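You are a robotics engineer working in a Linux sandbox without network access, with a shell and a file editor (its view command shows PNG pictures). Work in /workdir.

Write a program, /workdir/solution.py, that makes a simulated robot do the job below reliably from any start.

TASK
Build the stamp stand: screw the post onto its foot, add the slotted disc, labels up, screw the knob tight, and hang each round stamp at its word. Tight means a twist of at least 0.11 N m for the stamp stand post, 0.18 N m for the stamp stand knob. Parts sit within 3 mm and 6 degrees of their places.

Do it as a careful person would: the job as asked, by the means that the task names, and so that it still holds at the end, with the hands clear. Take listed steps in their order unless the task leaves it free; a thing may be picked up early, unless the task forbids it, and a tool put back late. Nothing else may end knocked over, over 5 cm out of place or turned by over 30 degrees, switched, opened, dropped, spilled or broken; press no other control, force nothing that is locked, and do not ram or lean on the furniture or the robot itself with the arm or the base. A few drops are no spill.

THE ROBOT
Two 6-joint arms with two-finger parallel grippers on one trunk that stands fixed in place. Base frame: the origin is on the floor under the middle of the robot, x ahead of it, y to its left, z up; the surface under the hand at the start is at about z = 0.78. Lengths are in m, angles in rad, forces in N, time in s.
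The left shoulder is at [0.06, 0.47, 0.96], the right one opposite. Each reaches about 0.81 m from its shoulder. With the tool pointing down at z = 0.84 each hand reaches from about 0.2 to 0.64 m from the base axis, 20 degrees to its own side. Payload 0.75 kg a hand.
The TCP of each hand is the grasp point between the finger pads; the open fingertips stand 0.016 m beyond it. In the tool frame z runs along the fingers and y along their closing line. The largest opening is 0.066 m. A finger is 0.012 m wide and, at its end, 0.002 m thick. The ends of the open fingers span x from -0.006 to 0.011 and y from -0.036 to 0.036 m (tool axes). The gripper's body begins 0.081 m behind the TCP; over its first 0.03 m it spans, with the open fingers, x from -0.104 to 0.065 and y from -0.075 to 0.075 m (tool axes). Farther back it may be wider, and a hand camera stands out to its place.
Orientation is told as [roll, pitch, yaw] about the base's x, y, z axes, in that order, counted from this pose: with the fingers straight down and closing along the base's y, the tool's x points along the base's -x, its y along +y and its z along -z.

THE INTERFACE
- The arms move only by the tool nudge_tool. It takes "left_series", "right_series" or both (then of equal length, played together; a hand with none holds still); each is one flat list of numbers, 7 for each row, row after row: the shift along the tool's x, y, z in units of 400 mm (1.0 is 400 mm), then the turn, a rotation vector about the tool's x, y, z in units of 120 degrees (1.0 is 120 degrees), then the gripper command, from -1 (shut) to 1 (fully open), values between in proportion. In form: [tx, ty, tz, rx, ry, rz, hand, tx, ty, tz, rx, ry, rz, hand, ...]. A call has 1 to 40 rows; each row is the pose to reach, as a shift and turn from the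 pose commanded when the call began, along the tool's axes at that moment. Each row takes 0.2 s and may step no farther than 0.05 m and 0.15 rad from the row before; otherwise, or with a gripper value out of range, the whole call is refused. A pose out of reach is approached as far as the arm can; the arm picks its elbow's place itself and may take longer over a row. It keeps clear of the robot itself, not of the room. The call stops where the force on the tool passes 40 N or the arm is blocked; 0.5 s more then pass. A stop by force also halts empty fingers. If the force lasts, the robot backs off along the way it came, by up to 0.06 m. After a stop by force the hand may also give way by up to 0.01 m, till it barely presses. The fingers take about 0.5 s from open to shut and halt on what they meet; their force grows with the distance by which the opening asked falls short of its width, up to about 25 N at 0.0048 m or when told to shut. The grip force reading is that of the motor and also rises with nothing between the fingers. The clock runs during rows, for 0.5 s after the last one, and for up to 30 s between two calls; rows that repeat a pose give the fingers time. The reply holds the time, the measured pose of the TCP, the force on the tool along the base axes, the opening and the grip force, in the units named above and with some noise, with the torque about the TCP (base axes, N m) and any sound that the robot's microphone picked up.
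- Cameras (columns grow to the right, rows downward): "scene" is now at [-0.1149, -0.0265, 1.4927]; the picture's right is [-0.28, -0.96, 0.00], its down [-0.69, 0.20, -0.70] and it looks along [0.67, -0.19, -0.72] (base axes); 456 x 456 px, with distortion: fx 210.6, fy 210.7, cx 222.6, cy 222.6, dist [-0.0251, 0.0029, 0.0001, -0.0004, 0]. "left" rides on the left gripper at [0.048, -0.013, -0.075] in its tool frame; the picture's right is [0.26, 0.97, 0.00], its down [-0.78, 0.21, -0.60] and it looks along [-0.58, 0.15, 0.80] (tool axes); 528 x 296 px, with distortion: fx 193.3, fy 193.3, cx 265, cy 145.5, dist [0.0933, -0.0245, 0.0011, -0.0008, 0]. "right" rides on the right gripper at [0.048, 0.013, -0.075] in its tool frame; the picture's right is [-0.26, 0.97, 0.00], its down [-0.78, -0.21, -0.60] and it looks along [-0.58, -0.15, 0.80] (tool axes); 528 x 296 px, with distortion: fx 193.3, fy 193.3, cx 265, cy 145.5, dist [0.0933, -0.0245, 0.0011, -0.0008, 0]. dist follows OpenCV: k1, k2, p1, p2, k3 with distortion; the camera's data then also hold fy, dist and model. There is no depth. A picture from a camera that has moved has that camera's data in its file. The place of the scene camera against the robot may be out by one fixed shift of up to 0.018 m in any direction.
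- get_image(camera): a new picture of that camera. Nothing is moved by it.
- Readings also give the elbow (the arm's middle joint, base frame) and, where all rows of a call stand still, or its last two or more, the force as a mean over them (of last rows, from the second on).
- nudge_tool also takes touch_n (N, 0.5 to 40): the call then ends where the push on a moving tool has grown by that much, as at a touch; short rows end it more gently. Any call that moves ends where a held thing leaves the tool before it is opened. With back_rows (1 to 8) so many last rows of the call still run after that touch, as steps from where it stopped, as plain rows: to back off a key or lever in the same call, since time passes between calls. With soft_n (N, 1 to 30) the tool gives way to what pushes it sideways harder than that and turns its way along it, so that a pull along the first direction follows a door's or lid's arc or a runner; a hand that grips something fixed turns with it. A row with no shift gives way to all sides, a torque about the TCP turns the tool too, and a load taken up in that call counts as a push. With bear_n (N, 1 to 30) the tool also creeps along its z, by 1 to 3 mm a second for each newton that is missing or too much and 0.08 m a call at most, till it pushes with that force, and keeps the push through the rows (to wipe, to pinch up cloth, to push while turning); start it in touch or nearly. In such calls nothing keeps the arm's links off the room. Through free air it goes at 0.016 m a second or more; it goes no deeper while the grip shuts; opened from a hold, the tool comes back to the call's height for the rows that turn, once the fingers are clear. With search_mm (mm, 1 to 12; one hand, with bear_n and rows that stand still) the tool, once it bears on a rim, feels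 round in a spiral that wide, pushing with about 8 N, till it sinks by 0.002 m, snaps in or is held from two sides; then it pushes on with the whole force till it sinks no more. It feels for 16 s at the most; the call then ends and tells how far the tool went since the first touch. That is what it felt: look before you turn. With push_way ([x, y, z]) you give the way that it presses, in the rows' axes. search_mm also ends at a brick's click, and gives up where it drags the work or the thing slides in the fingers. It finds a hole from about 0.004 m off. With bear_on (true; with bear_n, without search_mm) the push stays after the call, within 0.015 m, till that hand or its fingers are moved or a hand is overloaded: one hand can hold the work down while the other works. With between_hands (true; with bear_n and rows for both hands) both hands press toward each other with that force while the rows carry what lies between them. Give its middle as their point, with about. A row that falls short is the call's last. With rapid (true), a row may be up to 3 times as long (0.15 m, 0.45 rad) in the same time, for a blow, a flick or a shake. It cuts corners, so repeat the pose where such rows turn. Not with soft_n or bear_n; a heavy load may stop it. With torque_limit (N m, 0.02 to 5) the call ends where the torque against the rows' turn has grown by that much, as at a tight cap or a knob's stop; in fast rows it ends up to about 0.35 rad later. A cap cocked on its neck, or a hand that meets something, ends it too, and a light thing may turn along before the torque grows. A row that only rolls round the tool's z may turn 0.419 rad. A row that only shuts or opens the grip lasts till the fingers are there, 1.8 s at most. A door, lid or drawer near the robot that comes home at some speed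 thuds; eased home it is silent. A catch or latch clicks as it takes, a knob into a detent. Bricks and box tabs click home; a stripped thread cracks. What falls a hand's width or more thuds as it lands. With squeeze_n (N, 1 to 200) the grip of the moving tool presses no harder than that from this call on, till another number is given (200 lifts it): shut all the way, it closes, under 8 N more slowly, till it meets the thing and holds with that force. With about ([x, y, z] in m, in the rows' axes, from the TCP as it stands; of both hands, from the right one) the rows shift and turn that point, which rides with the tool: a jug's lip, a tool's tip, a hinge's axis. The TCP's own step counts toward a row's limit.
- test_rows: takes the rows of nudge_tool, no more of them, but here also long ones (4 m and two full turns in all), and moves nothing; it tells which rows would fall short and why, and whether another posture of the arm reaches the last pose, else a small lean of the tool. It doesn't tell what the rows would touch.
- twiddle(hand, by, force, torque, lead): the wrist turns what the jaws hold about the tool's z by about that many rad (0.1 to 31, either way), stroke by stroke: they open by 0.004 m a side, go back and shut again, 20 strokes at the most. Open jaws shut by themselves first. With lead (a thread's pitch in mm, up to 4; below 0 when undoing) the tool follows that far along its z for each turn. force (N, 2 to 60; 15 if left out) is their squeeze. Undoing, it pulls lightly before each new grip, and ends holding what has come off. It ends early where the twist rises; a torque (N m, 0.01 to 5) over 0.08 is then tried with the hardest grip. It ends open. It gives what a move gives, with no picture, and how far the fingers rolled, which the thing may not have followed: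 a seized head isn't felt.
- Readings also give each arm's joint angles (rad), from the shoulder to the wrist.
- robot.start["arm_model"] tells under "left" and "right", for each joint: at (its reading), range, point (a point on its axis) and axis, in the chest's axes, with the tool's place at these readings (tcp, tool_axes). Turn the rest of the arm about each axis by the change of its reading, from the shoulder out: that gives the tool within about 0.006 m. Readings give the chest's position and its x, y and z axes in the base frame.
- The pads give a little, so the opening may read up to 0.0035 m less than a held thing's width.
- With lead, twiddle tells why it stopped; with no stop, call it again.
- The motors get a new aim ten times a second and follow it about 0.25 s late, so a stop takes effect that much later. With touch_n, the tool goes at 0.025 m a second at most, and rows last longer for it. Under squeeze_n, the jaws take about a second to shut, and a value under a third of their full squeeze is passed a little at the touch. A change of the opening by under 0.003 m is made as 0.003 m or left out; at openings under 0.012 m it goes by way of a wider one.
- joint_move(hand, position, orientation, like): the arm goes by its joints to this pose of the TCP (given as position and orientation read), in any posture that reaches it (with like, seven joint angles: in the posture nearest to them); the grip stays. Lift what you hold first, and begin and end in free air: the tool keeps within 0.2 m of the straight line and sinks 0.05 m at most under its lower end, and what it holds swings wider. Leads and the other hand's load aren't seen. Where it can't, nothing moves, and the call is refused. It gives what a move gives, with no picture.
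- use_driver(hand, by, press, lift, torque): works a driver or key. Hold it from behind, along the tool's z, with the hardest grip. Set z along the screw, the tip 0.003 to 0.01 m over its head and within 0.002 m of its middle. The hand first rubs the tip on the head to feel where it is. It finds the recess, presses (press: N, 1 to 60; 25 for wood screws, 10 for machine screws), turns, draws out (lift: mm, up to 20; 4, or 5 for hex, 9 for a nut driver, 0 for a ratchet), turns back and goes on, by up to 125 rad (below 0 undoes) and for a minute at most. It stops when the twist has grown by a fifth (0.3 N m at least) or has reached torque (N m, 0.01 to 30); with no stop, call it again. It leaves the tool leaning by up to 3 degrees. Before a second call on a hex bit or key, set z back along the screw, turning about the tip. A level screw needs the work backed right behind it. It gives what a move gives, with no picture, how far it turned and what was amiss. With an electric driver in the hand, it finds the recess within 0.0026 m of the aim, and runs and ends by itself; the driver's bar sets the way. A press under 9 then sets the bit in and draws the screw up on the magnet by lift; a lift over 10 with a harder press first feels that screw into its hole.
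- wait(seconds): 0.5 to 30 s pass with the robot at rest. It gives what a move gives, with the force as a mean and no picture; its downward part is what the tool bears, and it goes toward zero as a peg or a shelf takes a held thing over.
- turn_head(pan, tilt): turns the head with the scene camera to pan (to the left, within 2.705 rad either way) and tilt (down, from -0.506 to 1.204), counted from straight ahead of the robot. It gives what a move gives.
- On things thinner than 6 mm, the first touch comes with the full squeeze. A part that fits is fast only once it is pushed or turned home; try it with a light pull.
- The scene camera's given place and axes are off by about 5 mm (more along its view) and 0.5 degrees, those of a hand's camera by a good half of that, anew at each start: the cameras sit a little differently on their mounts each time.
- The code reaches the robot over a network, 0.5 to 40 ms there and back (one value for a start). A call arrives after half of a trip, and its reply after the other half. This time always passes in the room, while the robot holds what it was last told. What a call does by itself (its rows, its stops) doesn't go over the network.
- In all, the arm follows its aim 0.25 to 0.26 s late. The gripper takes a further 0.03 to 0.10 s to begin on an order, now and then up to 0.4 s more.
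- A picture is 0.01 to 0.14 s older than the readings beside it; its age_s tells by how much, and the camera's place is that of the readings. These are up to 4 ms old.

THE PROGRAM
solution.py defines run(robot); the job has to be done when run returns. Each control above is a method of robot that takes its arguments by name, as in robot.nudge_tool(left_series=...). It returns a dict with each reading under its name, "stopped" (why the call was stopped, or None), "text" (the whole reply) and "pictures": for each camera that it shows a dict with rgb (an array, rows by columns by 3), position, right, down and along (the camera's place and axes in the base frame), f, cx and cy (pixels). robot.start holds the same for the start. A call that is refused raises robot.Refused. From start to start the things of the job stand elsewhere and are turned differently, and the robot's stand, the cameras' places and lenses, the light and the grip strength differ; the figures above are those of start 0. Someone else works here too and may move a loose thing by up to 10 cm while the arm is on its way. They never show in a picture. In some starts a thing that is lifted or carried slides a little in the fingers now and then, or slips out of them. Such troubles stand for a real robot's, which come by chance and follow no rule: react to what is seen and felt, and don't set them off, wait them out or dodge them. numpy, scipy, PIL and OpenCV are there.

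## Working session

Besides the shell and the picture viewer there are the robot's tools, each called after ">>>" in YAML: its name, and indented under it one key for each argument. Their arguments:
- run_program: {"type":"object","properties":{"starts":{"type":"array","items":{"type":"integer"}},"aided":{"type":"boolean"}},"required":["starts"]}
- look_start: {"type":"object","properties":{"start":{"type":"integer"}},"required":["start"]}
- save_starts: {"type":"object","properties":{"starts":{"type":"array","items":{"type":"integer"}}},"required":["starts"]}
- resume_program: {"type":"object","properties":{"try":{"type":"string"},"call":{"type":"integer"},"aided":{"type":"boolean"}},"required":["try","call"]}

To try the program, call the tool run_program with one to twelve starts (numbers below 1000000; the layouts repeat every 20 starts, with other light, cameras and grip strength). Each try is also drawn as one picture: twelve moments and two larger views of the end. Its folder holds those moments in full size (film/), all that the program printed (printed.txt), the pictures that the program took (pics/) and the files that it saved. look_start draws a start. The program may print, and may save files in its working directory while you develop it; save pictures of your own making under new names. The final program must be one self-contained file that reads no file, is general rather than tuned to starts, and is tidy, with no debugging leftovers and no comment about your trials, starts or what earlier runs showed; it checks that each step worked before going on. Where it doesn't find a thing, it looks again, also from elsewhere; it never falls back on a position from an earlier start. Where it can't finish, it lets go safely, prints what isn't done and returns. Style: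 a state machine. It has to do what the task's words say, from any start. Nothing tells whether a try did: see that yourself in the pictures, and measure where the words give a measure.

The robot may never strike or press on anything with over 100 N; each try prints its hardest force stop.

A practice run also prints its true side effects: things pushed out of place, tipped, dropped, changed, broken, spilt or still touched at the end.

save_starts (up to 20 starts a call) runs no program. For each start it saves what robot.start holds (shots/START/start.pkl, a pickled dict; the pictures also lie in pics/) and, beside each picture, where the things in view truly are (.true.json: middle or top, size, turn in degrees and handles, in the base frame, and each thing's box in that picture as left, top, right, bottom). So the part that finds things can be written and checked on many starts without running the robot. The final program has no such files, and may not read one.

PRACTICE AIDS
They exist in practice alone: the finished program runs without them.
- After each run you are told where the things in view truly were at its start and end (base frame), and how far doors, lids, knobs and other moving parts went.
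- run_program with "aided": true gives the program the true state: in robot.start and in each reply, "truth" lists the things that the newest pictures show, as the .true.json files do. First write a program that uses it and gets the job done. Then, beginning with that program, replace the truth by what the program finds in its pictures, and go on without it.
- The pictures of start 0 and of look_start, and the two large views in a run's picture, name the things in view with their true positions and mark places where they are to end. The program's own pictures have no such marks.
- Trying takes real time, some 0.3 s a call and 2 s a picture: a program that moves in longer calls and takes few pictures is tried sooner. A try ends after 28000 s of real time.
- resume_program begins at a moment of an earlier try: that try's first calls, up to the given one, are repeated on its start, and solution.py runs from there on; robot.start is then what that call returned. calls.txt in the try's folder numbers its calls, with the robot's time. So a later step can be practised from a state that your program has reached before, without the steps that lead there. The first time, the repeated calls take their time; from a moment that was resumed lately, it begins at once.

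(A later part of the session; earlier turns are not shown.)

```bash
cd /workdir; cat src/e_room.py src/f_bench.py
```

```text
from d_arm import *  # BUILD
# ---------------------------------------------------------------- planning

ROOMY, SNUG = 0.012, 0.003  # clearance that is ample, and the least that will do
HOVER = 0.04                # how far from a part the hand stops to look
# Where each part is gripped: the fingertips' height on it, and its width there.
GRIPS = {word: (0.054, 0.0212) for word in WORDS}
GRIPS.update(post=(0.064, 0.02), knob=(0.003, 0.03), disc=(0.0065, 0.026))
LEANS = np.radians([0, 12, 22, -12, 32, -22, 42])
RIGHTING_LEANS = np.radians([42, -42, 52, -52, 62, -62, 72])  # for standing up a part that lies
YAWS = np.radians(np.arange(-150, 151, 15))  # counted from the arm's heading
HAND_BOXES = (((-25, -77, -110), (25, 77, -75)), ((41, -29, -110), (69, 29, -67)),
              ((-106, -30, -140), (-30, 30, -85)), ((-40, -40, -200), (40, 40, -140)))


def gape(name):
    """The opening with which the fingers go round a part."""
    return GRIPS[name][1] + 0.011


def hand_balls(opening):
    """The hand as balls (x, y, z, radius) in the tool's frame."""
    fingers, balls = Fingers(opening), []
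    for side in (-1, 1):
        for back in np.array([0, 5, 10, 16, 23, 31, 40, 50, 60, 72, 85]) / 1000:
            corners = np.array([fingers.corner(side, *which, back) for which in ((0, 0), (0, 1), (1, 1), (1, 0))])
            balls += [(*point, 0.04 * back) for point in (*corners, *(corners + np.roll(corners, 1, 0)) / 2)]
    for low, high in HAND_BOXES:
        grid = np.meshgrid(*(np.linspace(a, b, (b - a) // 22 + 2) / 1000 for a, b in zip(low, high)))
        balls += [(*point, 0.008) for point in np.stack(grid, -1).reshape(-1, 3)]
    return np.array(balls)


def part_balls(name, hold):
    """A held part as balls in the tool's frame."""
    points = np.vstack(hoops(name, 0.02))
    return np.c_[apply(hold, points), np.zeros(len(points))]


def grasp(name, place, yaw, lean, off_axis=0.003):
    """The tool's pose for gripping an upright part; the pads' middle lies off the tool's axis."""
    turned = tool_pose((0, 0, 0), yaw, lean)
    pad = np.array([off_axis, 0, Fingers.TIP - 0.005])
    lowest = min(apply(turned, Fingers(0).corner(1, near, 0, 0))[2] for near in (0, 1))
    return shifted(turned, place[:3, 3] + np.r_[-apply(turned, pad)[:2], GRIPS[name][0] - lowest])


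def lean_cost(lean):
    return 1.5 * abs(lean) + 3 * lean ** 2 + 0.2 * (lean < 0)


def upright_hand(pose, hold, place):
    """The pose, corrected so that the held part stands upright at the place."""
    R = turn_onto((pose @ hold)[:3, 2], UP) @ pose[:3, :3]
    return frame(R, place[:3, 3] - R @ hold[:3, 3])


def backed_off(pose, distance=HOVER):
    return shifted(pose, -distance * pose[:3, 2])


def cheapest(*options):
    return min(options, key=lambda option: option[0])


class Goal:
    """A place for a part, with the shifts (m) from which it is brought there.

    touching names the parts that it is to touch; facing is the yaw from which the camera sees best."""

    def __init__(self, place, shifts=(), touching=(), facing=None):
        self.place, self.shifts, self.touching, self.facing = place, shifts, touching, facing

    def way(self, pose):
        return [shifted(pose, shift) for shift in self.shifts] + [pose] if self.shifts else [backed_off(pose), pose]


class Room:
    """Where the parts are, and how far a hand keeps from them and from the rest of the desk."""
    # Things that are not part of the job stand behind it: how far behind, and how high at most.
    BEHIND = ((0.025, 0.075), (0.075, 0.19), (0.14, 1.0))

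    def __init__(self):
        self.places = {}
        self.back = 0.0

    def put(self, name, place):
        self.places[name] = place
        self.back = max(self.back, place[0, 3] + SHAPES[name].radius)

    def footprints(self, but):
        return [footprint(name, place) for name, place in self.places.items() if name != but]

    def ceiling(self):
        """A height that clears all parts."""
        tops = [place[2, 3] + SHAPES[name].height for name, place in self.places.items()]
        return max(tops + [DESK_Z + SHAPES["post"].height]) + 0.022

    def trespass(self, points, radii):
        """How far these balls reach into the space where other things may stand."""
        return max(0, *((np.minimum(points[:, 0] - self.back - behind, DESK_Z + height - points[:, 2]) + radii).max()
                        for behind, height in self.BEHIND))

    def clearance(self, points, radii, ignoring=()):
        """How far these balls keep from the desk and the parts."""
        low = points[:, 2] < self.ceiling()
        points, radii = points[low], radii[low]
        gaps = [(points[:, 2] - DESK_Z - radii)[radii > 0.001].min(initial=ROOMY)]
        for name, place in self.places.items():
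            shape = SHAPES[name]
            if name in ignoring or not len(points):
                continue
            local = apply(inverse(place), points)
            radial, z = np.hypot(local[:, 0], local[:, 1]), local[:, 2]
            if radial.min() < shape.radius + 2 * ROOMY:
                for radius, bottom, top in shape.solids:
                    beside, beyond = radial - radius, np.maximum(bottom - z, z - top)
                    outside = np.hypot(np.maximum(beside, 0), np.maximum(beyond, 0))
                    gaps.append((outside + np.minimum(np.maximum(beside, beyond), 0) - radii).min())
        return min(gaps + [ROOMY])

    def aloft(self, pose, balls):
        """The pose raised until these balls clear all parts."""
        lowest = (apply(pose, balls[:, :3])[:, 2] - balls[:, 3]).min()
        return shifted(pose, max(self.ceiling() - lowest, 0) * UP)

    def way_cost(self, arm, way, balls, ignoring):
        """The cost of coming down to the first of these poses and going on through them."""
        top = self.aloft(way[0], balls)
        if not all(map(arm.reaches, way)) or not arm.bends_to(arm.drawn_in(top)):
            return np.inf
        poses = [arm.drawn_in(blend(a, b, share)) for a, b in zip([top, *way], way) for share in (0.25, 0.5, 0.75, 1)]
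        points, radii = np.vstack([apply(pose, balls[:, :3]) for pose in poses]), np.tile(balls[:, 3], len(poses))
        gap = self.clearance(points, radii, ignoring)
        return np.inf if gap < SNUG else 6 * (1 - gap / ROOMY) ** 2 + 100 * self.trespass(points, radii)

    def best_yaw(self, arm, name, goal, lean):
        """The cheapest turn of the hand round the part's axis at this goal: the cost and the tool's pose."""
        if lies(goal.place):
            options = [(0.0, goal.place @ grasp(name, frame(), np.pi * (lean < 0), lean))]
        else:
            yaws, costs = arm.linkage.heading(goal.place[:3, 3]) + YAWS, 0.1 * abs(YAWS)
            if goal.facing is not None:
                costs = costs + 0.25 * wrap(yaws - goal.facing) ** 2
            options = ((cost, grasp(name, goal.place, yaw, lean)) for cost, yaw in sorted(zip(costs, yaws)))
        hand, best = hand_balls(gape(name)), (np.inf, None)
        for cost, pose in options:
            if cost >= best[0]:
                break
            if arm.reaches(pose):
                balls = np.vstack([hand, part_balls(name, inverse(pose) @ goal.place)])
                cost += self.way_cost(arm, goal.way(pose), balls, (name, *goal.touching))
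                best = cheapest(best, (cost, pose))
        return best

    def best_grasp(self, arm, name, *goals, limit=np.inf):
        """The cheapest grasp that suits all these goals: the cost and the tool's pose at each."""
        best = (limit, None)
        for lean in LEANS:
            cost, poses = lean_cost(lean), []
            for goal in goals:
                if cost < best[0]:
                    more, pose = self.best_yaw(arm, name, goal, lean)
                    cost, poses = cost + more, [*poses, pose]
            best = cheapest(best, (cost, poses))
        return best if best[1] else (np.inf, None)
from e_room import *  # BUILD
# ---------------------------------------------------------------- looking and handling

# Views of the desk: the place looked at (x, y), and the hand's yaw and lean in degrees.
SURVEY = {
    "left": ((0.25, -0.1, 0, -10), (0.4, 0.0, 0, -10), (0.4, 0.05, 30, -10), (0.55, 0.05, 90, -10),
             (0.4, 0.1, 60, -10), (0.4, 0.08, 10, 20), (0.25, 0.2, -90, -10), (0.35, 0.2, -120, -10)),
    "right": ((0.4, -0.45, -120, -10), (0.45, -0.4, -90, -10), (0.55, -0.05, -90, -10), (0.45, -0.4, -60, -10),
              (0.4, -0.45, -30, -10), (0.4, -0.25, -30, -10), (0.25, -0.1, 0, -10), (0.35, -0.25, 30, 20),
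              (0.4, -0.3, 60, -10), (0.35, -0.35, 120, -10), (0.4, -0.35, 150, -10), (0.4, -0.25, 150, -10),
              (0.4, -0.15, 150, -10)),
}
PARKED = {"left": tool_pose((0.27, 0.36, 1.05), -0.4), "right": tool_pose((0.28, -0.48, 1.05), 0.0)}
CLOSE_UP = [0.005, 0.005, 0.0015, 0.01, 0.01, 0.05]
IN_HAND = [0.003, 0.003, 0.003, 0.03, 0.06, 0.05]
PADS = frame(None, (0.003, 0, Fingers.TIP - 0.003))


class Lost(Trouble):
    """A part is not where it was."""

    def __init__(self, name):
        super().__init__(f"the {name} is not where it was")
        self.name = name


class Bench:
    """Both arms at the desk: finding parts, picking them up and setting them down."""

    def __init__(self, robot):
        self.left, self.right = self.arms = Arm(robot, "left"), Arm(robot, "right")
        self.room = Room()
        self.area = []     # places where parts have stood; the desk between them is free to use
        self.origins = {}  # where each part was last picked up

    # ------------------------------------------------------------ getting about

    def balls(self, arm):
        hand = hand_balls(max(arm.opening, arm.aimed_opening))
        return np.vstack([hand, part_balls(arm.held, arm.hold)]) if arm.held else hand

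    def aloft(self, arm, pose):
        return self.room.aloft(pose, self.balls(arm))

    def park(self, arm):
        if apart(arm.pose, PARKED[arm.side]) > 0.03:
            arm.regain_track()
            arm.move(self.aloft(arm, arm.pose), PARKED[arm.side])

    def travel(self, arm, pose):
        """Goes up clear of all parts, across and down to the pose, the other arm out of the way."""
        self.park(self.left if arm is self.right else self.right)
        arm.regain_track()
        if apart(arm.pose, pose) < 0.005 and arm.miss(at_height(pose, arm.pose[2, 3])) < 0.008:
            arm.move(pose, speed=SLOW)
        else:
            arm.move(self.aloft(arm, arm.pose), self.aloft(arm, pose), pose)

    # ------------------------------------------------------------ looking

    def views(self, arm, outlooks, distance=0.28, z=DESK_Z + 0.03):
        found, hand = [], hand_balls(FULL_OPENING)
        arm.aimed_opening = 0.0 if arm.held else FULL_OPENING
        for x, y, yaw, lean in outlooks:
            pose = arm.view_pose(np.array([x, y, z]), np.radians(yaw), np.radians(lean), distance)
            if pose is not None and self.area:
                pose = shifted(pose, [-self.room.trespass(apply(pose, hand[:, :3]), hand[:, 3]), 0, 0])
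            if pose is not None and arm.reaches(pose):
                self.travel(arm, pose)
                found.append(self.look_at_held(arm) if arm.held else arm.look())
        return found

    def survey(self):
        return [view for arm in self.arms for view in self.views(arm, SURVEY[arm.side])]

    def views_round(self, middle, radius, distance=0.3, z=DESK_Z + 0.03):
        """Views from four sides of places on a circle."""
        arm = self.left if middle[1] > 0 else self.right
        yaws = arm.linkage.heading(middle) + np.radians([-135, -45, 45, 135])
        return self.views(arm, [(*(middle[:2] + radius * spokes(yaw)[0][:2]), np.degrees(yaw), -10) for yaw in yaws],
                          distance, z)

    def calibrate(self, views):
        """Finds the arms' errors from the fingers and from parts that several views show."""
        calibration = Calibration(self.arms)
        for arm in self.arms:
            sights = [Sight(view, Fingers(view.opening), inverse(arm.mount), [0.004] * 3 + [0.005] * 3, 20)
                      for view in views if view.arm is arm]
            for sight in sorted(sights, key=lambda sight: -sight.support)[:3]:
                calibration.add(None, sight)
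        calibration.solve()
        for view in views:
            view.mask_fingers()
        for names, slack in ((("disc", "foot", *WORDS[:8]), 0.025), (tuple(FACES), 0.004)):
            calibration.forget_parts()
            for name, (place, sights) in find_all(names, views, slack).items():
                calibration.places[name] = place
                for sight in sights:
                    calibration.add(name, sight)
            calibration.solve()
        for name, place in calibration.places.items():
            self.room.put(name, place)
            self.area.append(place[:2, 3])

    def find_on_desk(self, name, views):
        """Looks for a part, standing or lying, apart from all the others; returns its place or None."""
        plan, taken = Plan(), [(middle, radius + 0.004) for middle, radius in self.room.footprints(but=name)]
        options = [find(name, views, plan, taken)[:2]]
        if name not in ("foot", "disc") and options[0][0] < 0.6:
            options.append(find_lying(name, views, plan, taken))
        merit, place = max(options, key=lambda option: option[0])
        log("refind", name, [(round(m, 2), p is not None and p[:3, 2:].T) for m, p in options], truth(name))  # BUILD
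        return place if merit > CONVINCING else None

    def locate(self, view, name, reach=0.005):
        """Corrects a part's place from a picture taken near it."""
        expected = self.room.places[name]
        sight = best_sight(view, name, [expected], LYING if lies(expected) else CLOSE_UP, reach)
        log("locate", name, sight, expected)  # BUILD
        if sight.count and sight.support < CONVINCING:
            raise Lost(name)
        self.room.places[name] = sight.place if lies(expected) else frame(rot_z(yaw_of(sight.place)), sight.place[:3, 3])
        return self.room.places[name]

    def look_at_held(self, arm):
        """Measures how the part lies in the fingers, where it may have slid or swung; returns the picture."""
        if not self.grips(arm, arm.held):
            raise Trouble(f"the {arm.held} has left the fingers")
        view = arm.look()
        places = [shifted(arm.pose @ PADS @ frame(rot_y(swing)) @ inverse(PADS) @ arm.hold, -slide * UP)
                  for slide in (0, 0.005, 0.01) for swing in (0, -0.06, 0.06, -0.13, 0.13, -0.22, 0.22)]
        sight = best_sight(view, arm.held, places, IN_HAND, 0.004)
        log("held", arm.held, sight, arm.pose @ arm.hold)  # BUILD
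        if sight.support > CONVINCING:
            arm.hold = arm.mount @ sight.pose
        view.hide_part(arm.held, arm.pose @ arm.hold)
        return view

    # ------------------------------------------------------------ picking up and setting down

    @staticmethod
    def grips(arm, name):
        return -0.005 < arm.opening - GRIPS[name][1] < 0.002

    def close_on(self, arm, name):
        arm.set_opening(0.0)
        if not self.grips(arm, name):
            log("opening", arm.opening)  # BUILD
            raise Lost(name)

    def grip(self, arm, name, pose):
        """Grips the part as planned, following any small shift of it."""
        planned = inverse(self.room.places[name]) @ pose
        arm.aimed_opening = gape(name)
        self.travel(arm, backed_off(pose))
        pose = self.locate(arm.look(), name) @ planned
        arm.move(backed_off(pose, HOVER / 2), pose, speed=SLOW)
        arm.settle(self.locate(arm.look(), name, 0.003) @ planned, 0.0012)
        log("grip", name, between(self.room.places[name] @ planned, arm.pose) * 1000, truth(name))  # BUILD
        self.close_on(arm, name)
        self.origins[name] = self.room.places.pop(name)
        arm.held, arm.hold = name, inverse(arm.pose) @ self.origins[name]
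        arm.hold[1, 3] = 0.0
        if name != "disc":
            arm.hold = arm.hold @ frame(rot_z(np.arctan2(-arm.hold[1, 0], arm.hold[1, 1])))

    def pick(self, arm, name, pose):
        self.grip(arm, name, pose)
        arm.move(shifted(arm.pose, 0.004 * UP), backed_off(arm.pose), speed=SLOW)

    def let_go(self, arm, place):
        """Opens the fingers round the part, which rests at this place, and draws them back."""
        name, arm.held = arm.held, None
        self.room.places[name] = frame(rot_z(yaw_of(arm.pose @ arm.hold)), place[:3, 3])
        arm.set_opening(gape(name))
        arm.back_off(HOVER)

    def set_down(self, arm, spot, pose):
        """Stands the held part at the spot, the hand turned as in this pose."""
        name = arm.held
        self.travel(arm, backed_off(pose))
        self.look_at_held(arm)
        pose = upright_hand(pose, arm.hold, spot)
        arm.move(shifted(pose, 0.005 * UP), speed=SLOW)
        arm.move(shifted(pose, -0.001 * UP), speed=SLOW, free=False)
        self.let_go(arm, spot)
        self.locate(arm.look(), name)

    def put_back(self, arm):
        """Stands the held part where it came from, or as near to that as the hand can."""
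        name, origin = arm.held, standing(self.origins[arm.held][:2, 3])
        for spot in (origin, *self.free_spots(name, origin)):
            cost, pose = self.room.best_yaw(arm, name, Goal(spot), arm.lean)
            if cost < np.inf:
                return self.set_down(arm, spot, pose)
        raise Trouble(f"there is no room to set down the {name}")

    def free_spots(self, name, here, keep_off=()):
        """Places within the parts' area, but outside these circles, where the part could stand; the nearest first."""
        xy = Plan(np.min(self.area, axis=0), np.max(self.area, axis=0)).xy[::8, ::8].reshape(-1, 2)
        others = [(middle, radius + SHAPES[name].radius + 0.016) for middle, radius in self.room.footprints(but=name)]
        for middle, radius in (*others, *keep_off):
            xy = xy[np.linalg.norm(xy - middle, axis=1) > radius]
        return sorted(map(standing, xy), key=lambda spot: apart(spot, here))

    def plan_shift(self, name, goals, keep_off, limit):
        """A way for either arm to stand the part where the right hand can take it well for these goals.

        Returns the arm, its poses at both ends and the new place, or None."""
        here, best = self.room.places[name], (limit, None)
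        firsts = [(lean_cost(lean) + cost, arm, lean, pose)
                  for arm in self.arms for lean in (RIGHTING_LEANS if lies(here) else LEANS)
                  for cost, pose in [self.room.best_yaw(arm, name, Goal(here), lean)]]
        least = cheapest(*firsts)[0] + (self.room.best_grasp(self.right, name, *goals)[0] if goals else 0.0)
        for spot in self.free_spots(name, here, keep_off):
            carry = 4 * apart(spot, here)
            if least + carry < best[0]:
                limit = best[0] - cheapest(*firsts)[0] - carry
                onward = self.room.best_grasp(self.right, name, Goal(spot), *goals, limit=limit)[0]
                for first, arm, lean, pose in firsts:
                    if first + carry + onward < best[0]:
                        second, end = self.room.best_yaw(arm, name, Goal(spot), lean)
                        best = cheapest(best, (first + second + carry + onward, (arm, pose, end, spot)))
        return best[1]

    def shift(self, name, goals, keep_off, limit):
        """Carries out the best such way; tells whether there was one."""
        plan = self.plan_shift(name, goals, keep_off, limit)
        if plan:
            arm, pose, end, spot = plan
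            log("shift", name, arm.side, spot[:2, 3], 180 - np.degrees(tilt_of(pose)))  # BUILD
            self.pick(arm, name, pose)
            self.set_down(arm, spot, end)
        return bool(plan)
```

```bash
cd /workdir; cat src/g_job.py
```

```text
from f_bench import *  # BUILD
# ---------------------------------------------------------------- the job

# What a part sits on, and three heights: of its seat over that part's base, of the stud's tip over
# the seat, and of the place over the seat where the part rests before it is screwed down.
Seat = collections.namedtuple("Seat", "base height stud rest")
SEATS = {"post": Seat("foot", 0.0225, 0.0118, 0.0048), "disc": Seat("post", 0.084, 0.032, 0.0),
         "knob": Seat("disc", 0.02, 0.012, 0.007)}
TIGHT = {"post": (0.11, 0.19), "knob": (0.18, 0.26)}  # the twist asked, and the twist aimed at (N m)
ROLL_LIMIT = 2.7                  # of the wrist, either way
NECK_AT, HEAD_AT = 0.0675, 0.051  # a hung stamp's distance from the post, and its head's underside
ENTRY, LIFTED = 0.0355, 0.022     # a stamp goes into its slot from this far out, and this much raised
STAND_REACH = 0.135               # stamps that stand nearer to the post can be in the way
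EASY = 2.5                        # the cost of a grasp that is not worth improving
PATIENCE = 6                      # failures after which a part is given up


class State(enum.Enum):
    SURVEY = enum.auto()
    PLACE_POST = enum.auto()
    SCREW_POST = enum.auto()
    PLACE_DISC = enum.auto()
    PLACE_KNOB = enum.auto()
    SCREW_KNOB = enum.auto()
    READ_LABELS = enum.auto()
    HANG_STAMP = enum.auto()
    CHECK = enum.auto()
    RECOVER = enum.auto()
    SEARCH = enum.auto()
    FINISH = enum.auto()
    END = enum.auto()


class Job:
    """The state machine. Each step records what it has achieved, and the next state follows from that."""

    def __init__(self, robot):
        self.robot = robot
        self.bench = Bench(robot)
        self.room, self.arms, self.arm = self.bench.room, self.bench.arms, self.bench.right
        self.places = self.room.places
        self.mounted, self.tight = set(), set()
        self.missing = set()  # parts to look for; the foot stands for the whole stand
        self.slots = {}       # the turn of each word's slot from the disc's x axis
        self.labels_read = self.checked = False
        self.part, self.trouble, self.failures = "foot", None, collections.Counter()
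        self.state = State.SURVEY

    def run(self):
        steps = {
            State.SURVEY: self.survey,
            State.PLACE_POST: lambda: self.place("post"),
            State.SCREW_POST: lambda: self.screw("post"),
            State.PLACE_DISC: self.place_disc,
            State.PLACE_KNOB: lambda: self.place("knob"),
            State.SCREW_KNOB: lambda: self.screw("knob"),
            State.READ_LABELS: self.read_labels,
            State.HANG_STAMP: self.hang_next,
            State.CHECK: self.check,
            State.RECOVER: self.recover,
            State.SEARCH: self.search,
            State.FINISH: self.finish,
        }
        while self.state is not State.END:
            checkpoint(self)  # BUILD
            try:
                steps[self.state]()
                self.state = self.next_state()
            except (Trouble, self.robot.Refused) as trouble:
                print(f"{self.state.name}: {trouble}")
                log("TROUBLE", trouble)  # BUILD
                self.state = self.state_after(trouble)
        self.report()

    def next_state(self):
        """The first step that is still to do."""
        if self.state is State.FINISH:
            return State.END
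        for state, due in ((State.FINISH, any(map(self.given_up, ("foot", *SEATS)))),
                           (State.SURVEY, not self.places),
                           (State.SEARCH, self.sought()),
                           (State.PLACE_POST, "post" not in self.mounted),
                           (State.SCREW_POST, "post" not in self.tight),
                           (State.PLACE_DISC, "disc" not in self.mounted),
                           (State.PLACE_KNOB, "knob" not in self.mounted),
                           (State.SCREW_KNOB, "knob" not in self.tight),
                           (State.READ_LABELS, not self.labels_read),
                           (State.HANG_STAMP, self.loose_stamps()),
                           (State.CHECK, not self.checked)):
            if due:
                return state
        return State.FINISH

    def state_after(self, trouble):
        """Notes a failure and what it puts in doubt."""
        if self.state is State.FINISH:
            return State.END
        self.trouble = trouble
        self.failures[self.part] += 1
        lost = trouble.name if isinstance(trouble, Lost) else "foot"
        self.missing |= {lost} if lost in WORDS else {lost, "foot"}
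        return State.FINISH if self.state is State.RECOVER and self.given_up(self.part) else State.RECOVER

    def given_up(self, name):
        return self.failures[name] >= PATIENCE

    def sought(self):
        return [name for name in ("foot", *SEATS, *WORDS) if name in self.missing and not self.given_up(name)]

    def loose_stamps(self):
        return [word for word in WORDS if word not in self.mounted and not self.given_up(word)]

    def report(self):
        undone = [f"the {name} is not in its place" for name in (*SEATS, *WORDS) if name not in self.mounted]
        undone += [f"the {name} is not tight" for name in TIGHT if name not in self.tight]
        undone += [] if undone or self.checked else ["the last check"]
        print("Not done: " + "; ".join(undone) + "." if undone else "The stamp stand is built.")

    # ------------------------------------------------------------ where things belong

    def seat(self, name, raised=0.0):
        if name in WORDS:
            slot = self.places["disc"] @ frame(rot_z(self.slots[name]))
            return slot @ frame(None, (NECK_AT, 0, Disc.PLATE - HEAD_AT + raised))
        return shifted(self.places[SEATS[name].base], (SEATS[name].height + raised) * UP)

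    def goal(self, name):
        seat = self.seat(name)
        if name in WORDS:
            return Goal(seat, (ENTRY * seat[:3, 0] + LIFTED * UP, LIFTED * UP), ("disc",), yaw_of(seat))
        return Goal(seat, ((SEATS[name].stud + 0.015) * UP,), ("foot", "post", "disc"))

    def centre_stand(self, place):
        """Notes that the stand's axis runs through this place."""
        for name in {"foot"} | self.mounted - set(WORDS):
            self.places[name] = shifted(self.places[name], (place - self.places[name])[:3, 3] * [1, 1, 0])
        for word in self.mounted & set(WORDS):
            self.places[word] = self.seat(word)

    def locate_stand(self, view, name):
        """Corrects the place of the whole stand from one of its parts."""
        for other in self.mounted - {name}:
            view.hide_part(other, self.places[other], above=self.places[name][2, 3] + SHAPES[name].height / 2)
        self.centre_stand(self.bench.locate(view, name))

    # ------------------------------------------------------------ getting a part into the hand

    def direct_grasp(self, name, limit=np.inf):
        return self.room.best_grasp(self.arm, name, Goal(self.places[name]), self.goal(name), limit=limit)

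    def shift_aside(self, name, goals=(), keep_off=(), limit=np.inf):
        """Stands the part where the right hand can take it well; tells whether there was such a place."""
        if name in WORDS:
            keep_off = (*keep_off, (self.places["foot"][:2, 3], STAND_REACH))
        return self.bench.shift(name, goals, keep_off, limit)

    def make_room(self, name):
        """Moves away the nearest stamp that stands close to this part, if there is one."""
        middle, radius = footprint(name, self.places[name])
        distances = {word: np.linalg.norm(self.places[word][:2, 3] - middle)
                     for word in self.loose_stamps() if word != name}
        return any(self.shift_aside(word, keep_off=[(middle, radius + 0.12)])
                   for word in sorted(distances, key=distances.get) if distances[word] < radius + 0.12)

    def take(self, name):
        """Gets the part into the right hand; returns the hand's pose for putting it in its place."""
        self.part = name
        if self.arm.held == name:
            cost, pose = self.room.best_yaw(self.arm, name, self.goal(name), self.arm.lean)
            if cost < np.inf:
                return pose
        if self.arm.held:
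            self.bench.put_back(self.arm)
        for _ in range(5):
            cost, poses = self.direct_grasp(name)
            log("take", name, cost, poses and 180 - np.degrees(tilt_of(poses[0])))  # BUILD
            if cost > EASY and self.shift_aside(name, [self.goal(name)], limit=cost - 1.5):
                cost, poses = self.direct_grasp(name)
            if poses:
                self.bench.pick(self.arm, name, poses[0])
                return poses[1]
            if not self.make_room(name):
                break
        raise Trouble(f"there is no way to take the {name}")

    # ------------------------------------------------------------ building the stand

    def survey(self):
        self.bench.calibrate(self.bench.survey())
        if "foot" not in self.places or len(self.places) < 6:
            self.places.clear()
            raise Trouble("too few of the parts show")
        self.missing = set(SHAPES) - set(self.places)

    def in_the_way(self, word):
        """Whether the stamp would be hard to take with the disc above it."""
        if self.distance(word) > STAND_REACH:
            return False
        room = copy.deepcopy(self.room)
        room.places["disc"] = self.seat("disc")
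        return not room.best_grasp(self.arm, word, Goal(self.places[word]), limit=1.6)[1]

    def place_disc(self):
        self.part = "disc"
        for word in filter(self.in_the_way, self.loose_stamps()):
            self.shift_aside(word)
        self.place("disc")

    def place(self, name):
        """Slides a part onto its stud, trying round about the first aim where it does not go on."""
        arm, (base, _, stud, rest) = self.arm, SEATS[name]
        pose = self.take(name)

        def hand(raised):
            return shifted(upright_hand(pose, arm.hold, self.seat(name, raised)), offset)

        def press_to(raised):
            """Lowers the part toward this height over its seat; returns how far it stays short."""
            arm.move(hand(raised), speed=SLOW / 2, free=False)
            log("short", (arm.pose - hand(raised))[:3, 3] * 1000, arm.reply["right_ft_force"], truth(name, base))  # BUILD
            return (arm.pose - hand(raised))[2, 3]
        for offset in (0 * UP, *(0.0012 * spokes(np.array([0, 2, 4]) * np.pi / 3 + self.failures[name])[0])):
            self.bench.travel(arm, hand(stud + 0.01))
            view = self.bench.look_at_held(arm)
            if name != "disc":
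                self.locate_stand(view, base)
            arm.glide(hand(stud + 0.01), hand(stud + 0.002), 0.0007)
            log("over", name, truth(name, base))  # BUILD
            if press_to(stud - 0.005) < 0.0022:
                break
        else:
            raise Trouble(f"the {name} does not go onto the stud")
        if not 0.0015 < press_to(rest - 0.0045) < 0.008:
            raise Trouble(f"the {name} does not come to rest on the stud")
        arm.send([shifted(arm.command, 0.0035 * UP)])
        self.bench.let_go(arm, self.seat(name, rest))
        found = self.bench.locate(arm.look(), name)
        log("placed", truth(name, base))  # BUILD
        if apart(found, self.seat(name)) > 0.005 or (found - self.seat(name, rest))[2, 3] > 0.0035:
            raise Lost(name)
        self.mounted.add(name)
        self.tight.discard(name)

    def grip_to_turn(self, name, roll):
        """Grips the part on the tool's axis, the wrist rolled this far, and bears down on the stand."""
        arm = self.arm

        def hand():
            place = self.places[name]
            return grasp(name, place, arm.linkage.heading(place[:3, 3]) - roll, 0.0, off_axis=0.0)
        if not arm.bends_to(hand()) or arm.linkage.overreach(hand(), arm.FULL_REACH).any():
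            raise Trouble("the stand is out of reach")
        arm.aimed_opening = gape(name)
        arm.regain_track()
        if np.linalg.norm((arm.pose - hand())[:3, 3]) < 0.01:
            arm.roll(roll - arm.angles[5])
        else:
            self.bench.travel(arm, backed_off(hand()))
            self.locate_stand(arm.look(), name)
        arm.move(hand(), speed=SLOW)
        self.locate_stand(arm.look(), name)
        arm.settle(hand(), 0.001)
        self.bench.close_on(arm, name)
        arm.send([shifted(arm.command, -0.004 * UP)])

    def gap(self, name):
        return (self.places[name] - self.seat(name))[2, 3]

    def run_down(self, name):
        """One long stroke, slower near the seat; tells whether the twist rose."""
        step = 0.41 if self.gap(name) > 0.002 else 0.2
        stopped = self.arm.roll(ROLL_LIMIT - self.arm.angles[5], step, torque_limit=0.1)
        log("stroke", step, bool(stopped), self.arm.angles[5], self.arm.twist(), self.arm.reply["right_ft_force"], truth(name, "foot", "disc"))  # BUILD
        return bool(stopped)

    def tighten(self, name):
        """Turns on in short steps till the twist is high enough, or stays low; returns the twists."""
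        (asked, aim), twists = TIGHT[name], []
        while len(twists) < 4 or len(twists) < 16 and max(twists[-4:]) > 0.07:
            self.arm.roll(0.12)
            twists.append(self.arm.twist(3))
            log("tighten", twists[-1], truth(name, "foot", "disc"))  # BUILD
            if min(twists[-2:]) > asked + 0.02 and (twists[-1] > aim or min(twists[-4:]) > asked + 0.02 and len(twists) > 3):
                self.tight.add(name)
                break
        return twists

    def screw(self, name):
        """Runs the part down in long strokes, then tightens it."""
        arm, self.part, seated = self.arm, name, False
        for _ in range(14):
            self.grip_to_turn(name, -1.5 if seated else -ROLL_LIMIT)
            seated = self.tighten(name)[-1] > 0.07 if seated else self.run_down(name)
            arm.send([shifted(arm.command, 0.003 * UP)])
            arm.set_opening(gape(name))
            if name in self.tight:
                break
        else:
            raise Trouble(f"the {name} does not come tight")
        arm.back_off(HOVER)
        view = arm.look()
        self.locate_stand(view, name)
        self.locate_stand(view, SEATS[name].base)
        log("gap", self.gap(name) * 1000, truth(name, "foot", "disc"))  # BUILD
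        if self.gap(name) > 0.003:
            self.tight.remove(name)
            raise Trouble(f"the {name} is not down on its seat")

    # ------------------------------------------------------------ hanging the stamps

    def views_of_disc(self):
        self.part = "disc"
        return self.bench.views_round(self.places["disc"][:3, 3], 0.0, 0.2, self.places["disc"][2, 3])

    def read_labels(self):
        """Matches the labels to the stamps by their colours."""
        sights = []
        for view in self.views_of_disc():
            self.locate_stand(view, "disc")
            sights.append(sight_of(view, "disc", self.places["disc"], CLOSE_UP, 0.002))
        likeness = label_colours(sights)
        labels, words = linear_sum_assignment(-likeness)
        log("labels", [WORDS[k] for k in words], likeness[labels, words])  # BUILD
        if np.sort(likeness[labels, words])[1] < 0.15:
            raise Trouble("the labels are not clear")
        self.slots = {WORDS[word]: label * np.pi / 5 for label, word in zip(labels, words)}
        self.centre_stand(self.places["disc"])
        self.labels_read = True

    def hang_next(self):
        """Hangs a stamp: first those close to the stand, then those that are easy to take."""
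        self.checked = False
        words = sorted(self.loose_stamps(), key=lambda word: (self.failures[word], self.distance(word)))
        begun = (word for word in words if word == self.arm.held or hangs(word, self.places[word]))
        easy = (word for word in words if self.distance(word) < STAND_REACH and not self.failures[word]
                or self.direct_grasp(word, EASY)[1])
        self.part = word = next(itertools.chain(begun, easy, words))
        if word == self.arm.held or not hangs(word, self.places[word]):
            self.thread_in(word)
        else:
            self.grip_hanging(word)
        for attempt in range(3):
            if attempt:
                self.grip_hanging(word)
            if self.seat_stamp(word):
                return self.mounted.add(word)
        raise Trouble(f"the {word} stamp does not stay at the end of its slot")

    def distance(self, word):
        return apart(self.places[word], self.places["foot"]) if word in self.places else 0.0

    def hand_at_slot(self, pose, out, raised):
        """The pose, turned as the given one, that holds the stamp this far out from its seat and raised."""
        seat = self.seat(self.arm.held, raised)
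        return upright_hand(pose, self.arm.hold, shifted(seat, out * seat[:3, 0]))

    def thread_in(self, word):
        """Takes the stamp and slides its neck into its slot."""
        pose = self.take(word)
        self.bench.travel(self.arm, self.hand_at_slot(pose, ENTRY, LIFTED))
        self.locate_stand(self.bench.look_at_held(self.arm), "disc")
        entry, mouth, end = (self.hand_at_slot(pose, out, LIFTED) for out in (ENTRY, 0.0235, 0.0))
        self.arm.glide(entry, mouth, 0.001)
        self.arm.move(end, speed=SLOW / 2, free=False)
        log("in", between(self.seat(word), self.arm.pose @ self.arm.hold)[:3] * 1000, truth(word, "disc"))  # BUILD

    def grip_hanging(self, word):
        goal = Goal(self.places[word], touching=("disc",), facing=yaw_of(self.seat(word)))
        cost, poses = self.room.best_grasp(self.arm, word, goal)
        if not poses:
            raise Trouble(f"there is no way to take the hanging {word} stamp")
        self.bench.grip(self.arm, word, poses[0])

    def seat_stamp(self, word):
        """Lowers the held stamp at the end of its slot and lets go; tells whether it hangs well."""
        arm = self.arm
        arm.move(*(self.hand_at_slot(arm.pose, -0.0015, raised) for raised in (0.003, -0.001)),
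                 speed=SLOW / 2, free=False)
        self.bench.let_go(arm, self.seat(word))
        view = arm.look()
        found = self.bench.locate(view, word)
        view.hide_part(word, found, above=self.places["disc"][2, 3])
        self.locate_stand(view, "disc")
        miss = between(self.seat(word), found)[:3]
        log("hung", word, miss * 1000, truth(word, "disc"))  # BUILD
        return miss[0] < 0.0018 and np.linalg.norm(miss) < 0.0035

    def check(self):
        """Looks at the finished stand from all sides."""
        views = self.views_of_disc()
        for name in sorted(self.mounted - {"post"}):
            merit, found = confirm(name, views, self.places[name], CLOSE_UP)
            log("check", name, merit, between(self.places[name], found)[:3] * 1000)  # BUILD
            if merit < 0.3 or apart(found, self.places[name]) > 0.005:
                self.part = name
                raise Lost(name)
        self.checked = True

    # ------------------------------------------------------------ when something has gone wrong

    def recover(self):
        """Raises the hands, and empties them unless it is only the stand that has to be found again."""
        only_stand = isinstance(self.trouble, Lost) and self.trouble.name in ("foot", "disc")
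        for arm in self.arms:
            self.withdraw(arm)
            if arm.held and (arm.held == "disc" or not only_stand):
                self.bench.put_back(arm)
                self.withdraw(arm)

    def withdraw(self, arm):
        """Takes the hand up clear of all parts, noting the loss of what it held."""
        arm.rest(1.0)
        if arm.held:
            arm.set_opening(0.0)
            if not self.bench.grips(arm, arm.held):
                self.places[arm.held] = standing(arm.pose[:2, 3])
                self.missing.add(arm.held)
                arm.held = None
        if arm.held in WORDS and "disc" in self.mounted:
            stamp = arm.pose @ arm.hold
            out = (stamp - self.places["disc"])[:3, 3] * [1, 1, 0]
            if stamp[2, 3] < self.places["disc"][2, 3] and np.linalg.norm(out) < NECK_AT + ENTRY - 0.004:
                arm.push(unit(out) * (NECK_AT + ENTRY) - out)
        if not arm.held and arm.aimed_opening == 0:
            arm.set_opening(min(arm.opening + 0.012, FULL_OPENING))
        if self.bench.aloft(arm, arm.pose)[2, 3] > arm.pose[2, 3] + 0.002:
            arm.back_off(HOVER)
            arm.regain_track()
            arm.move(self.bench.aloft(arm, arm.pose))

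    def search(self):
        """Looks for a missing part: round where it was, then farther round, then all over the desk."""
        self.part = name = self.sought()[0]
        middle = self.places.get(name, self.places["foot"])[:3, 3]
        views = []
        for radius in (0.0, 0.12, None):
            views += self.bench.survey() if radius is None else self.bench.views_round(middle, radius)
            if self.find_stand(views) if name == "foot" else self.find_part(name, views):
                return self.missing.remove(name)
        print(f"The {name} is nowhere to be seen.")
        self.failures[name] = PATIENCE

    def find_stand(self, views):
        """Finds the stand by the disc on its top, or by its foot."""
        self.labels_read = False
        if "post" in self.tight:
            merit, place, _ = find("disc", views, Plan(), base=self.seat("disc")[2, 3])
            log("stand by disc", merit, place is not None and place[:3, 3], truth("disc"))  # BUILD
            if merit > CONVINCING:
                self.places["disc"] = place
                self.mounted.add("disc")
                self.missing.discard("disc")
                self.centre_stand(place)
                return True
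        merit, place, _ = find("foot", views, Plan())
        log("stand by foot", merit, place is not None and place[:3, 3], truth("foot"))  # BUILD
        if merit > CONVINCING:
            self.missing |= self.mounted - {"post"}
            self.centre_stand(place)
        return merit > CONVINCING

    def find_part(self, name, views):
        """Finds a part on the stand or on the desk. A stamp on the stand is left to be seated again."""
        self.mounted.discard(name)
        if self.slots if name in WORDS else name == "post" or SEATS[name].base in self.mounted:
            way = np.array([0.012, 0, 0] if name in WORDS else [0, 0, SEATS[name].rest])
            merit, place = max((confirm(name, views, self.seat(name) @ frame(None, way * share), CLOSE_UP)
                                for share in (0, 0.5, 1)), key=lambda option: option[0])
            log("on stand", name, merit, truth(name))  # BUILD
            if merit > CONVINCING + 0.1:
                self.places[name] = standing(place[:2, 3], place[2, 3], yaw_of(place))
                self.mounted |= {name} - set(WORDS)
                return True
        place = self.bench.find_on_desk(name, views)
        if place is not None:
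            self.places[name] = place
        return place is not None

    def finish(self):
        for arm in self.arms:
            self.withdraw(arm)
            if arm.held:
                self.bench.put_back(arm)
        for arm in self.arms:
            self.bench.park(arm)


def run(robot):
    Job(robot).run()
```

```bash
cd /workdir; cat dev/harness.py dev/full.py dev/build.py dev/u21.py dev/dv.py src/devlog.py dev/u16.py; nproc; free -g
```

```text
"dev only: records replies, saves the job's state at each step, resumes"
import sys,pickle,os,time,traceback; sys.path.insert(0,'/workdir/src')
import numpy as np
np.set_printoptions(precision=2,suppress=True,linewidth=200)
class Rec:
    def __init__(s,robot,n=0):
        s._r=robot; s.start=robot.start; s.Refused=robot.Refused; s.n=n; s.f=open('log.pkl','wb'); pickle.dump((n,'start',{},robot.start),s.f); s.t=0; s.truth={}
    def __getattr__(s,name):
        if name.startswith('_'): raise AttributeError(name)
        def call(**k):
            r=getattr(s._r,name)(**k); s.n+=1; s.t=r.get('time_s',s.t)
            for t in r.get('truth') or []: s.truth[t['name']]=t
            pickle.dump((s.n,name,k,r),s.f); s.f.flush()
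            return r
        return call
    def __reduce__(s): return (int,(0,))
def readlog(run):
    out=[]
    with open(f'/workdir/runs/{run}/log.pkl','rb') as f:
        while True:
            try: out.append(pickle.load(f))
            except EOFError: return out
def save(job,tag):
    pickle.dump(job,open(f'state_{job.robot.n:04d}_{tag}.pkl','wb'))
def load(path,robot=None):
    job=pickle.load(open(path,'rb')); job.robot=robot
    for a in job.arms: a.robot=robot
    return job
def resume(robot,run,n):
    import devlog,glob
    robot=Rec(robot,n); devlog.STATE.update(f=open('dev.txt','w'),robot=robot)
    job=load(glob.glob(f'/workdir/runs/{run}/state_{n:04d}_*.pkl')[0],robot)
    return robot,job
def tr(robot,*names):
    return '; '.join('%s %s y%s t%s'%(n,t['centre'],t['yaw'],t['tilt']) for n in names for k,t in robot.truth.items() if n in k)
import sys; sys.path.insert(0,'/workdir/dev')
from harness import *
import devlog
from g_job import *
def run(robot):
    robot=Rec(robot); devlog.STATE.update(f=open('dev.txt','w'),robot=robot)
    job=Job(robot)
    try: job.run()
    except Exception: print(traceback.format_exc()[-600:])
import re,glob,sys
parts=[]
for f in sorted(glob.glob('/workdir/src/[a-g]_*.py')):
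    parts.append(''.join(l for l in open(f) if not l.rstrip().endswith('# BUILD')).strip('\n'))
s='\n\n\n'.join(parts)+'\n'
s=re.sub(r'\n{4,}','\n\n\n',s); s=s.replace('linear_sum_assignment\n\n\nDESK_Z','linear_sum_assignment\n\nDESK_Z')
open(sys.argv[1] if len(sys.argv)>1 else '/workdir/dev/built.py','w').write(s); compile(s,'built','exec'); print(s.count('\n'),'lines; longest',max(map(len,s.split('\n'))))
from u16 import *
def views(run,ns):
    f=sorted(x for x in os.listdir(f'/workdir/runs/{run}') if x.startswith('state_'))[-1]; job=load(f'/workdir/runs/{run}/{f}')
    A={a.side:a for a in job.arms}; V={}
    for n,name,a,r in readlog(run)[1:]:
        if 'left_position' in r:
            for x in A.values(): x.read(r)
        if name=='get_image' and (ns is None or n in ns): v=View(r['pictures'][a['camera']],A[a['camera']]); v.n=n; v.truth={short(t['name']):t for t in r.get('truth') or []}; V[n]=v
    return job,V
if __name__=='__main__':
    run='013_start9'; job,V=views(run,(153,165,171,311,387,322))
    T=[]
    s=Sight(V[153],SHAPES['disc'],inverse(V[153].camera)@standing((.3575,-.2148),.9249,np.radians(107+0)),IN_HAND,8)
    for y in range(0,36,4):
        s2=Sight(V[153],SHAPES['disc'],inverse(V[153].camera)@standing((.3595,-.2138),.9255,np.radians(y)),IN_HAND,8); print(y,s2.support,s2.place[:3,3],s2.place[:3,2],np.degrees(yaw_of(s2.place)))
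        if s2.support>s.support: s=s2
    T.append(overlay(V[153],[s],2))
    for n,name,key in((165,'knob','knob'),(387,'rush','rush'),(322,'void','void')):
        p=at(run,n,key); T.append(overlay(V[n],[sight_of(V[n],name,frame(None,p),CLOSE_UP,.002)],2))
    tile([t[:460,130:930] for t in T],2)
"dev helpers"
import sys,pickle,json,glob,os; sys.path.insert(0,'/workdir/src')
from b_vision import *
np.set_printoptions(precision=2,suppress=True,linewidth=200)
class FakeArm:
    def __init__(s,start,side):
        s.side=side; s.link=Linkage([.06,.47*(1 if side=='left' else -1),.96]); s.offsets=np.zeros(6); s.light=None
        p=start['pictures'][side]; R=np.array([p['right'],p['down'],p['along']]).T; u,_,v=np.linalg.svd(R)
        s.mount=inverse(read_pose(start,side))@frame(u@v,p['position']); s.mount0=s.mount.copy(); s.update(start)
    def update(s,r): s.angles=s.link.angles(read_pose(r,s.side)); s.opening=r[s.side+'_opening']
    def pose_at(s,q): return s.link.pose(q+s.offsets)
def overlay(v,items,sc=3,box=None):
    im=cv2.resize(v.rgb.clip(0,255).astype(np.uint8)[...,::-1],None,fx=sc,fy=sc,interpolation=cv2.INTER_CUBIC)
    for s in items:
        if not s.count: continue
        uv=v.pixels(apply(s.pose,s.points))
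        for u,h in zip(uv,s.hits): cv2.circle(im,tuple(np.round(((u+.5)*sc-.5)*16).astype(int)),int(5*sc+3),(0,255,0) if h>.5 else (0,255,255) if h>0 else (0,0,255),-1,cv2.LINE_AA,4)
    if box is not None:
        x0,y0,x1,y1=[int(b*sc) for b in box]; im=cv2.copyMakeBorder(im,900,900,900,900,0)[y0+900:y1+900,x0+900:x1+900]
    return im
def tile(T,cols,name='a'):
    h=max(t.shape[0] for t in T); w=max(t.shape[1] for t in T)
    T=[cv2.copyMakeBorder(t,0,h-t.shape[0],0,w-t.shape[1],0) for t in T]
    while len(T)%cols: T.append(T[0]*0)
    cv2.imwrite(f'/workdir/v/{name}.png',np.vstack([np.hstack(T[i:i+cols]) for i in range(0,len(T),cols)]))
def oldlog(run):
    L=pickle.load(open(f'/workdir/runs/{run}/log.pkl','rb')); st=L[0][2]; arms={h:FakeArm(st,h) for h in('left','right')}; out=[]
    for i,(n,a,r,c) in enumerate(L):
        if 'left_position' in r:
            for h in arms: arms[h].update(r)
        for cam,p in r.get('pictures',{}).items():
            if cam in arms: v=View(p,arms[cam]); v.i=i; v.truth=r.get('truth'); out.append(v)
    return arms,out
"dev only"
import numpy as np
STATE={'f':None,'robot':None}
def log(*a):
    if STATE['f'] is None: return
    out=[]
    for i,x in enumerate(a):
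        if hasattr(x,'support'):
            from a_base import between
            out.append('sup %.2f n %d'%(x.support,x.count)); 
            if i+1<len(a) and np.shape(a[i+1])==(4,4): out.append('d '+str((between(a[i+1],x.place)*1000).round(1))+' at '+str((x.place[:3,3]*1000).round(1))); break
        elif isinstance(x,float): out.append('%.4g'%x)
        else: out.append(str(x))
    r=STATE['robot']; print('[%d %.0f]'%(r.n,r.t) if r else '',*out,file=STATE['f'],flush=True)
def truth(*names):
    r=STATE['robot']
    if r is None: return ''
    return '; '.join('%s %s y%d t%d'%(n,[round(c*1000) for c in t['centre']],t['yaw'],t['tilt']) for n in dict.fromkeys(names) for k,t in r.truth.items() if k in(n+' stamp','stamp stand '+n,'slotted '+n))
def checkpoint(job):
    if STATE['f'] is None: return
    import harness; log('==',job.state.name); harness.save(job,job.state.name)
from u11 import *
from g_job import *
def replay(run,tag='surveyed'):
    f=[x for x in sorted(os.listdir(f'/workdir/runs/{run}')) if x.endswith(tag+'.pkl')][0]; job=load(f'/workdir/runs/{run}/{f}'); n0=int(f.split('_')[1])
    A={a.side:a for a in job.arms}; V={}
    for n,name,a,r in readlog(run)[1:]:
        if 'left_position' in r:
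            for x in A.values(): x.read(r)
        if name=='get_image': v=View(r['pictures'][a['camera']],A[a['camera']]); v.n=n; v.truth=r.get('truth'); V[n]=v
    return job,V
def at(run,n,key):
    import re
    for l in open(f'/workdir/runs/{run}/dev.txt'):
        if l.startswith(f'[{n} ') and key in l: return np.array([float(x) for x in re.search(r'at \[(.*)\]',l).group(1).split()])/1000
if __name__=='__main__':
  T=[]
  for run,ns in(('008_start0',(51,66,75)),('008_start1',(51,66,74)),('008_start12',(50,57))):
    job,V=replay(run)
    for n in ns:
        p=at(run,n,'post'); s=sight_of(V[n],'post',frame(None,p),CLOSE_UP,.002); c=V[n].project(p[None]+[0,0,.082])[0]
        T.append(overlay(V[n],[s],4,(int(c[0])-32,int(c[1])-85,int(c[0])+32,int(c[1])+85)))
  tile(T,8)
2
               total        used        free      shared  buff/cache   available
Mem:               3           0           3           0           0           3
Swap:              0           0           0
```

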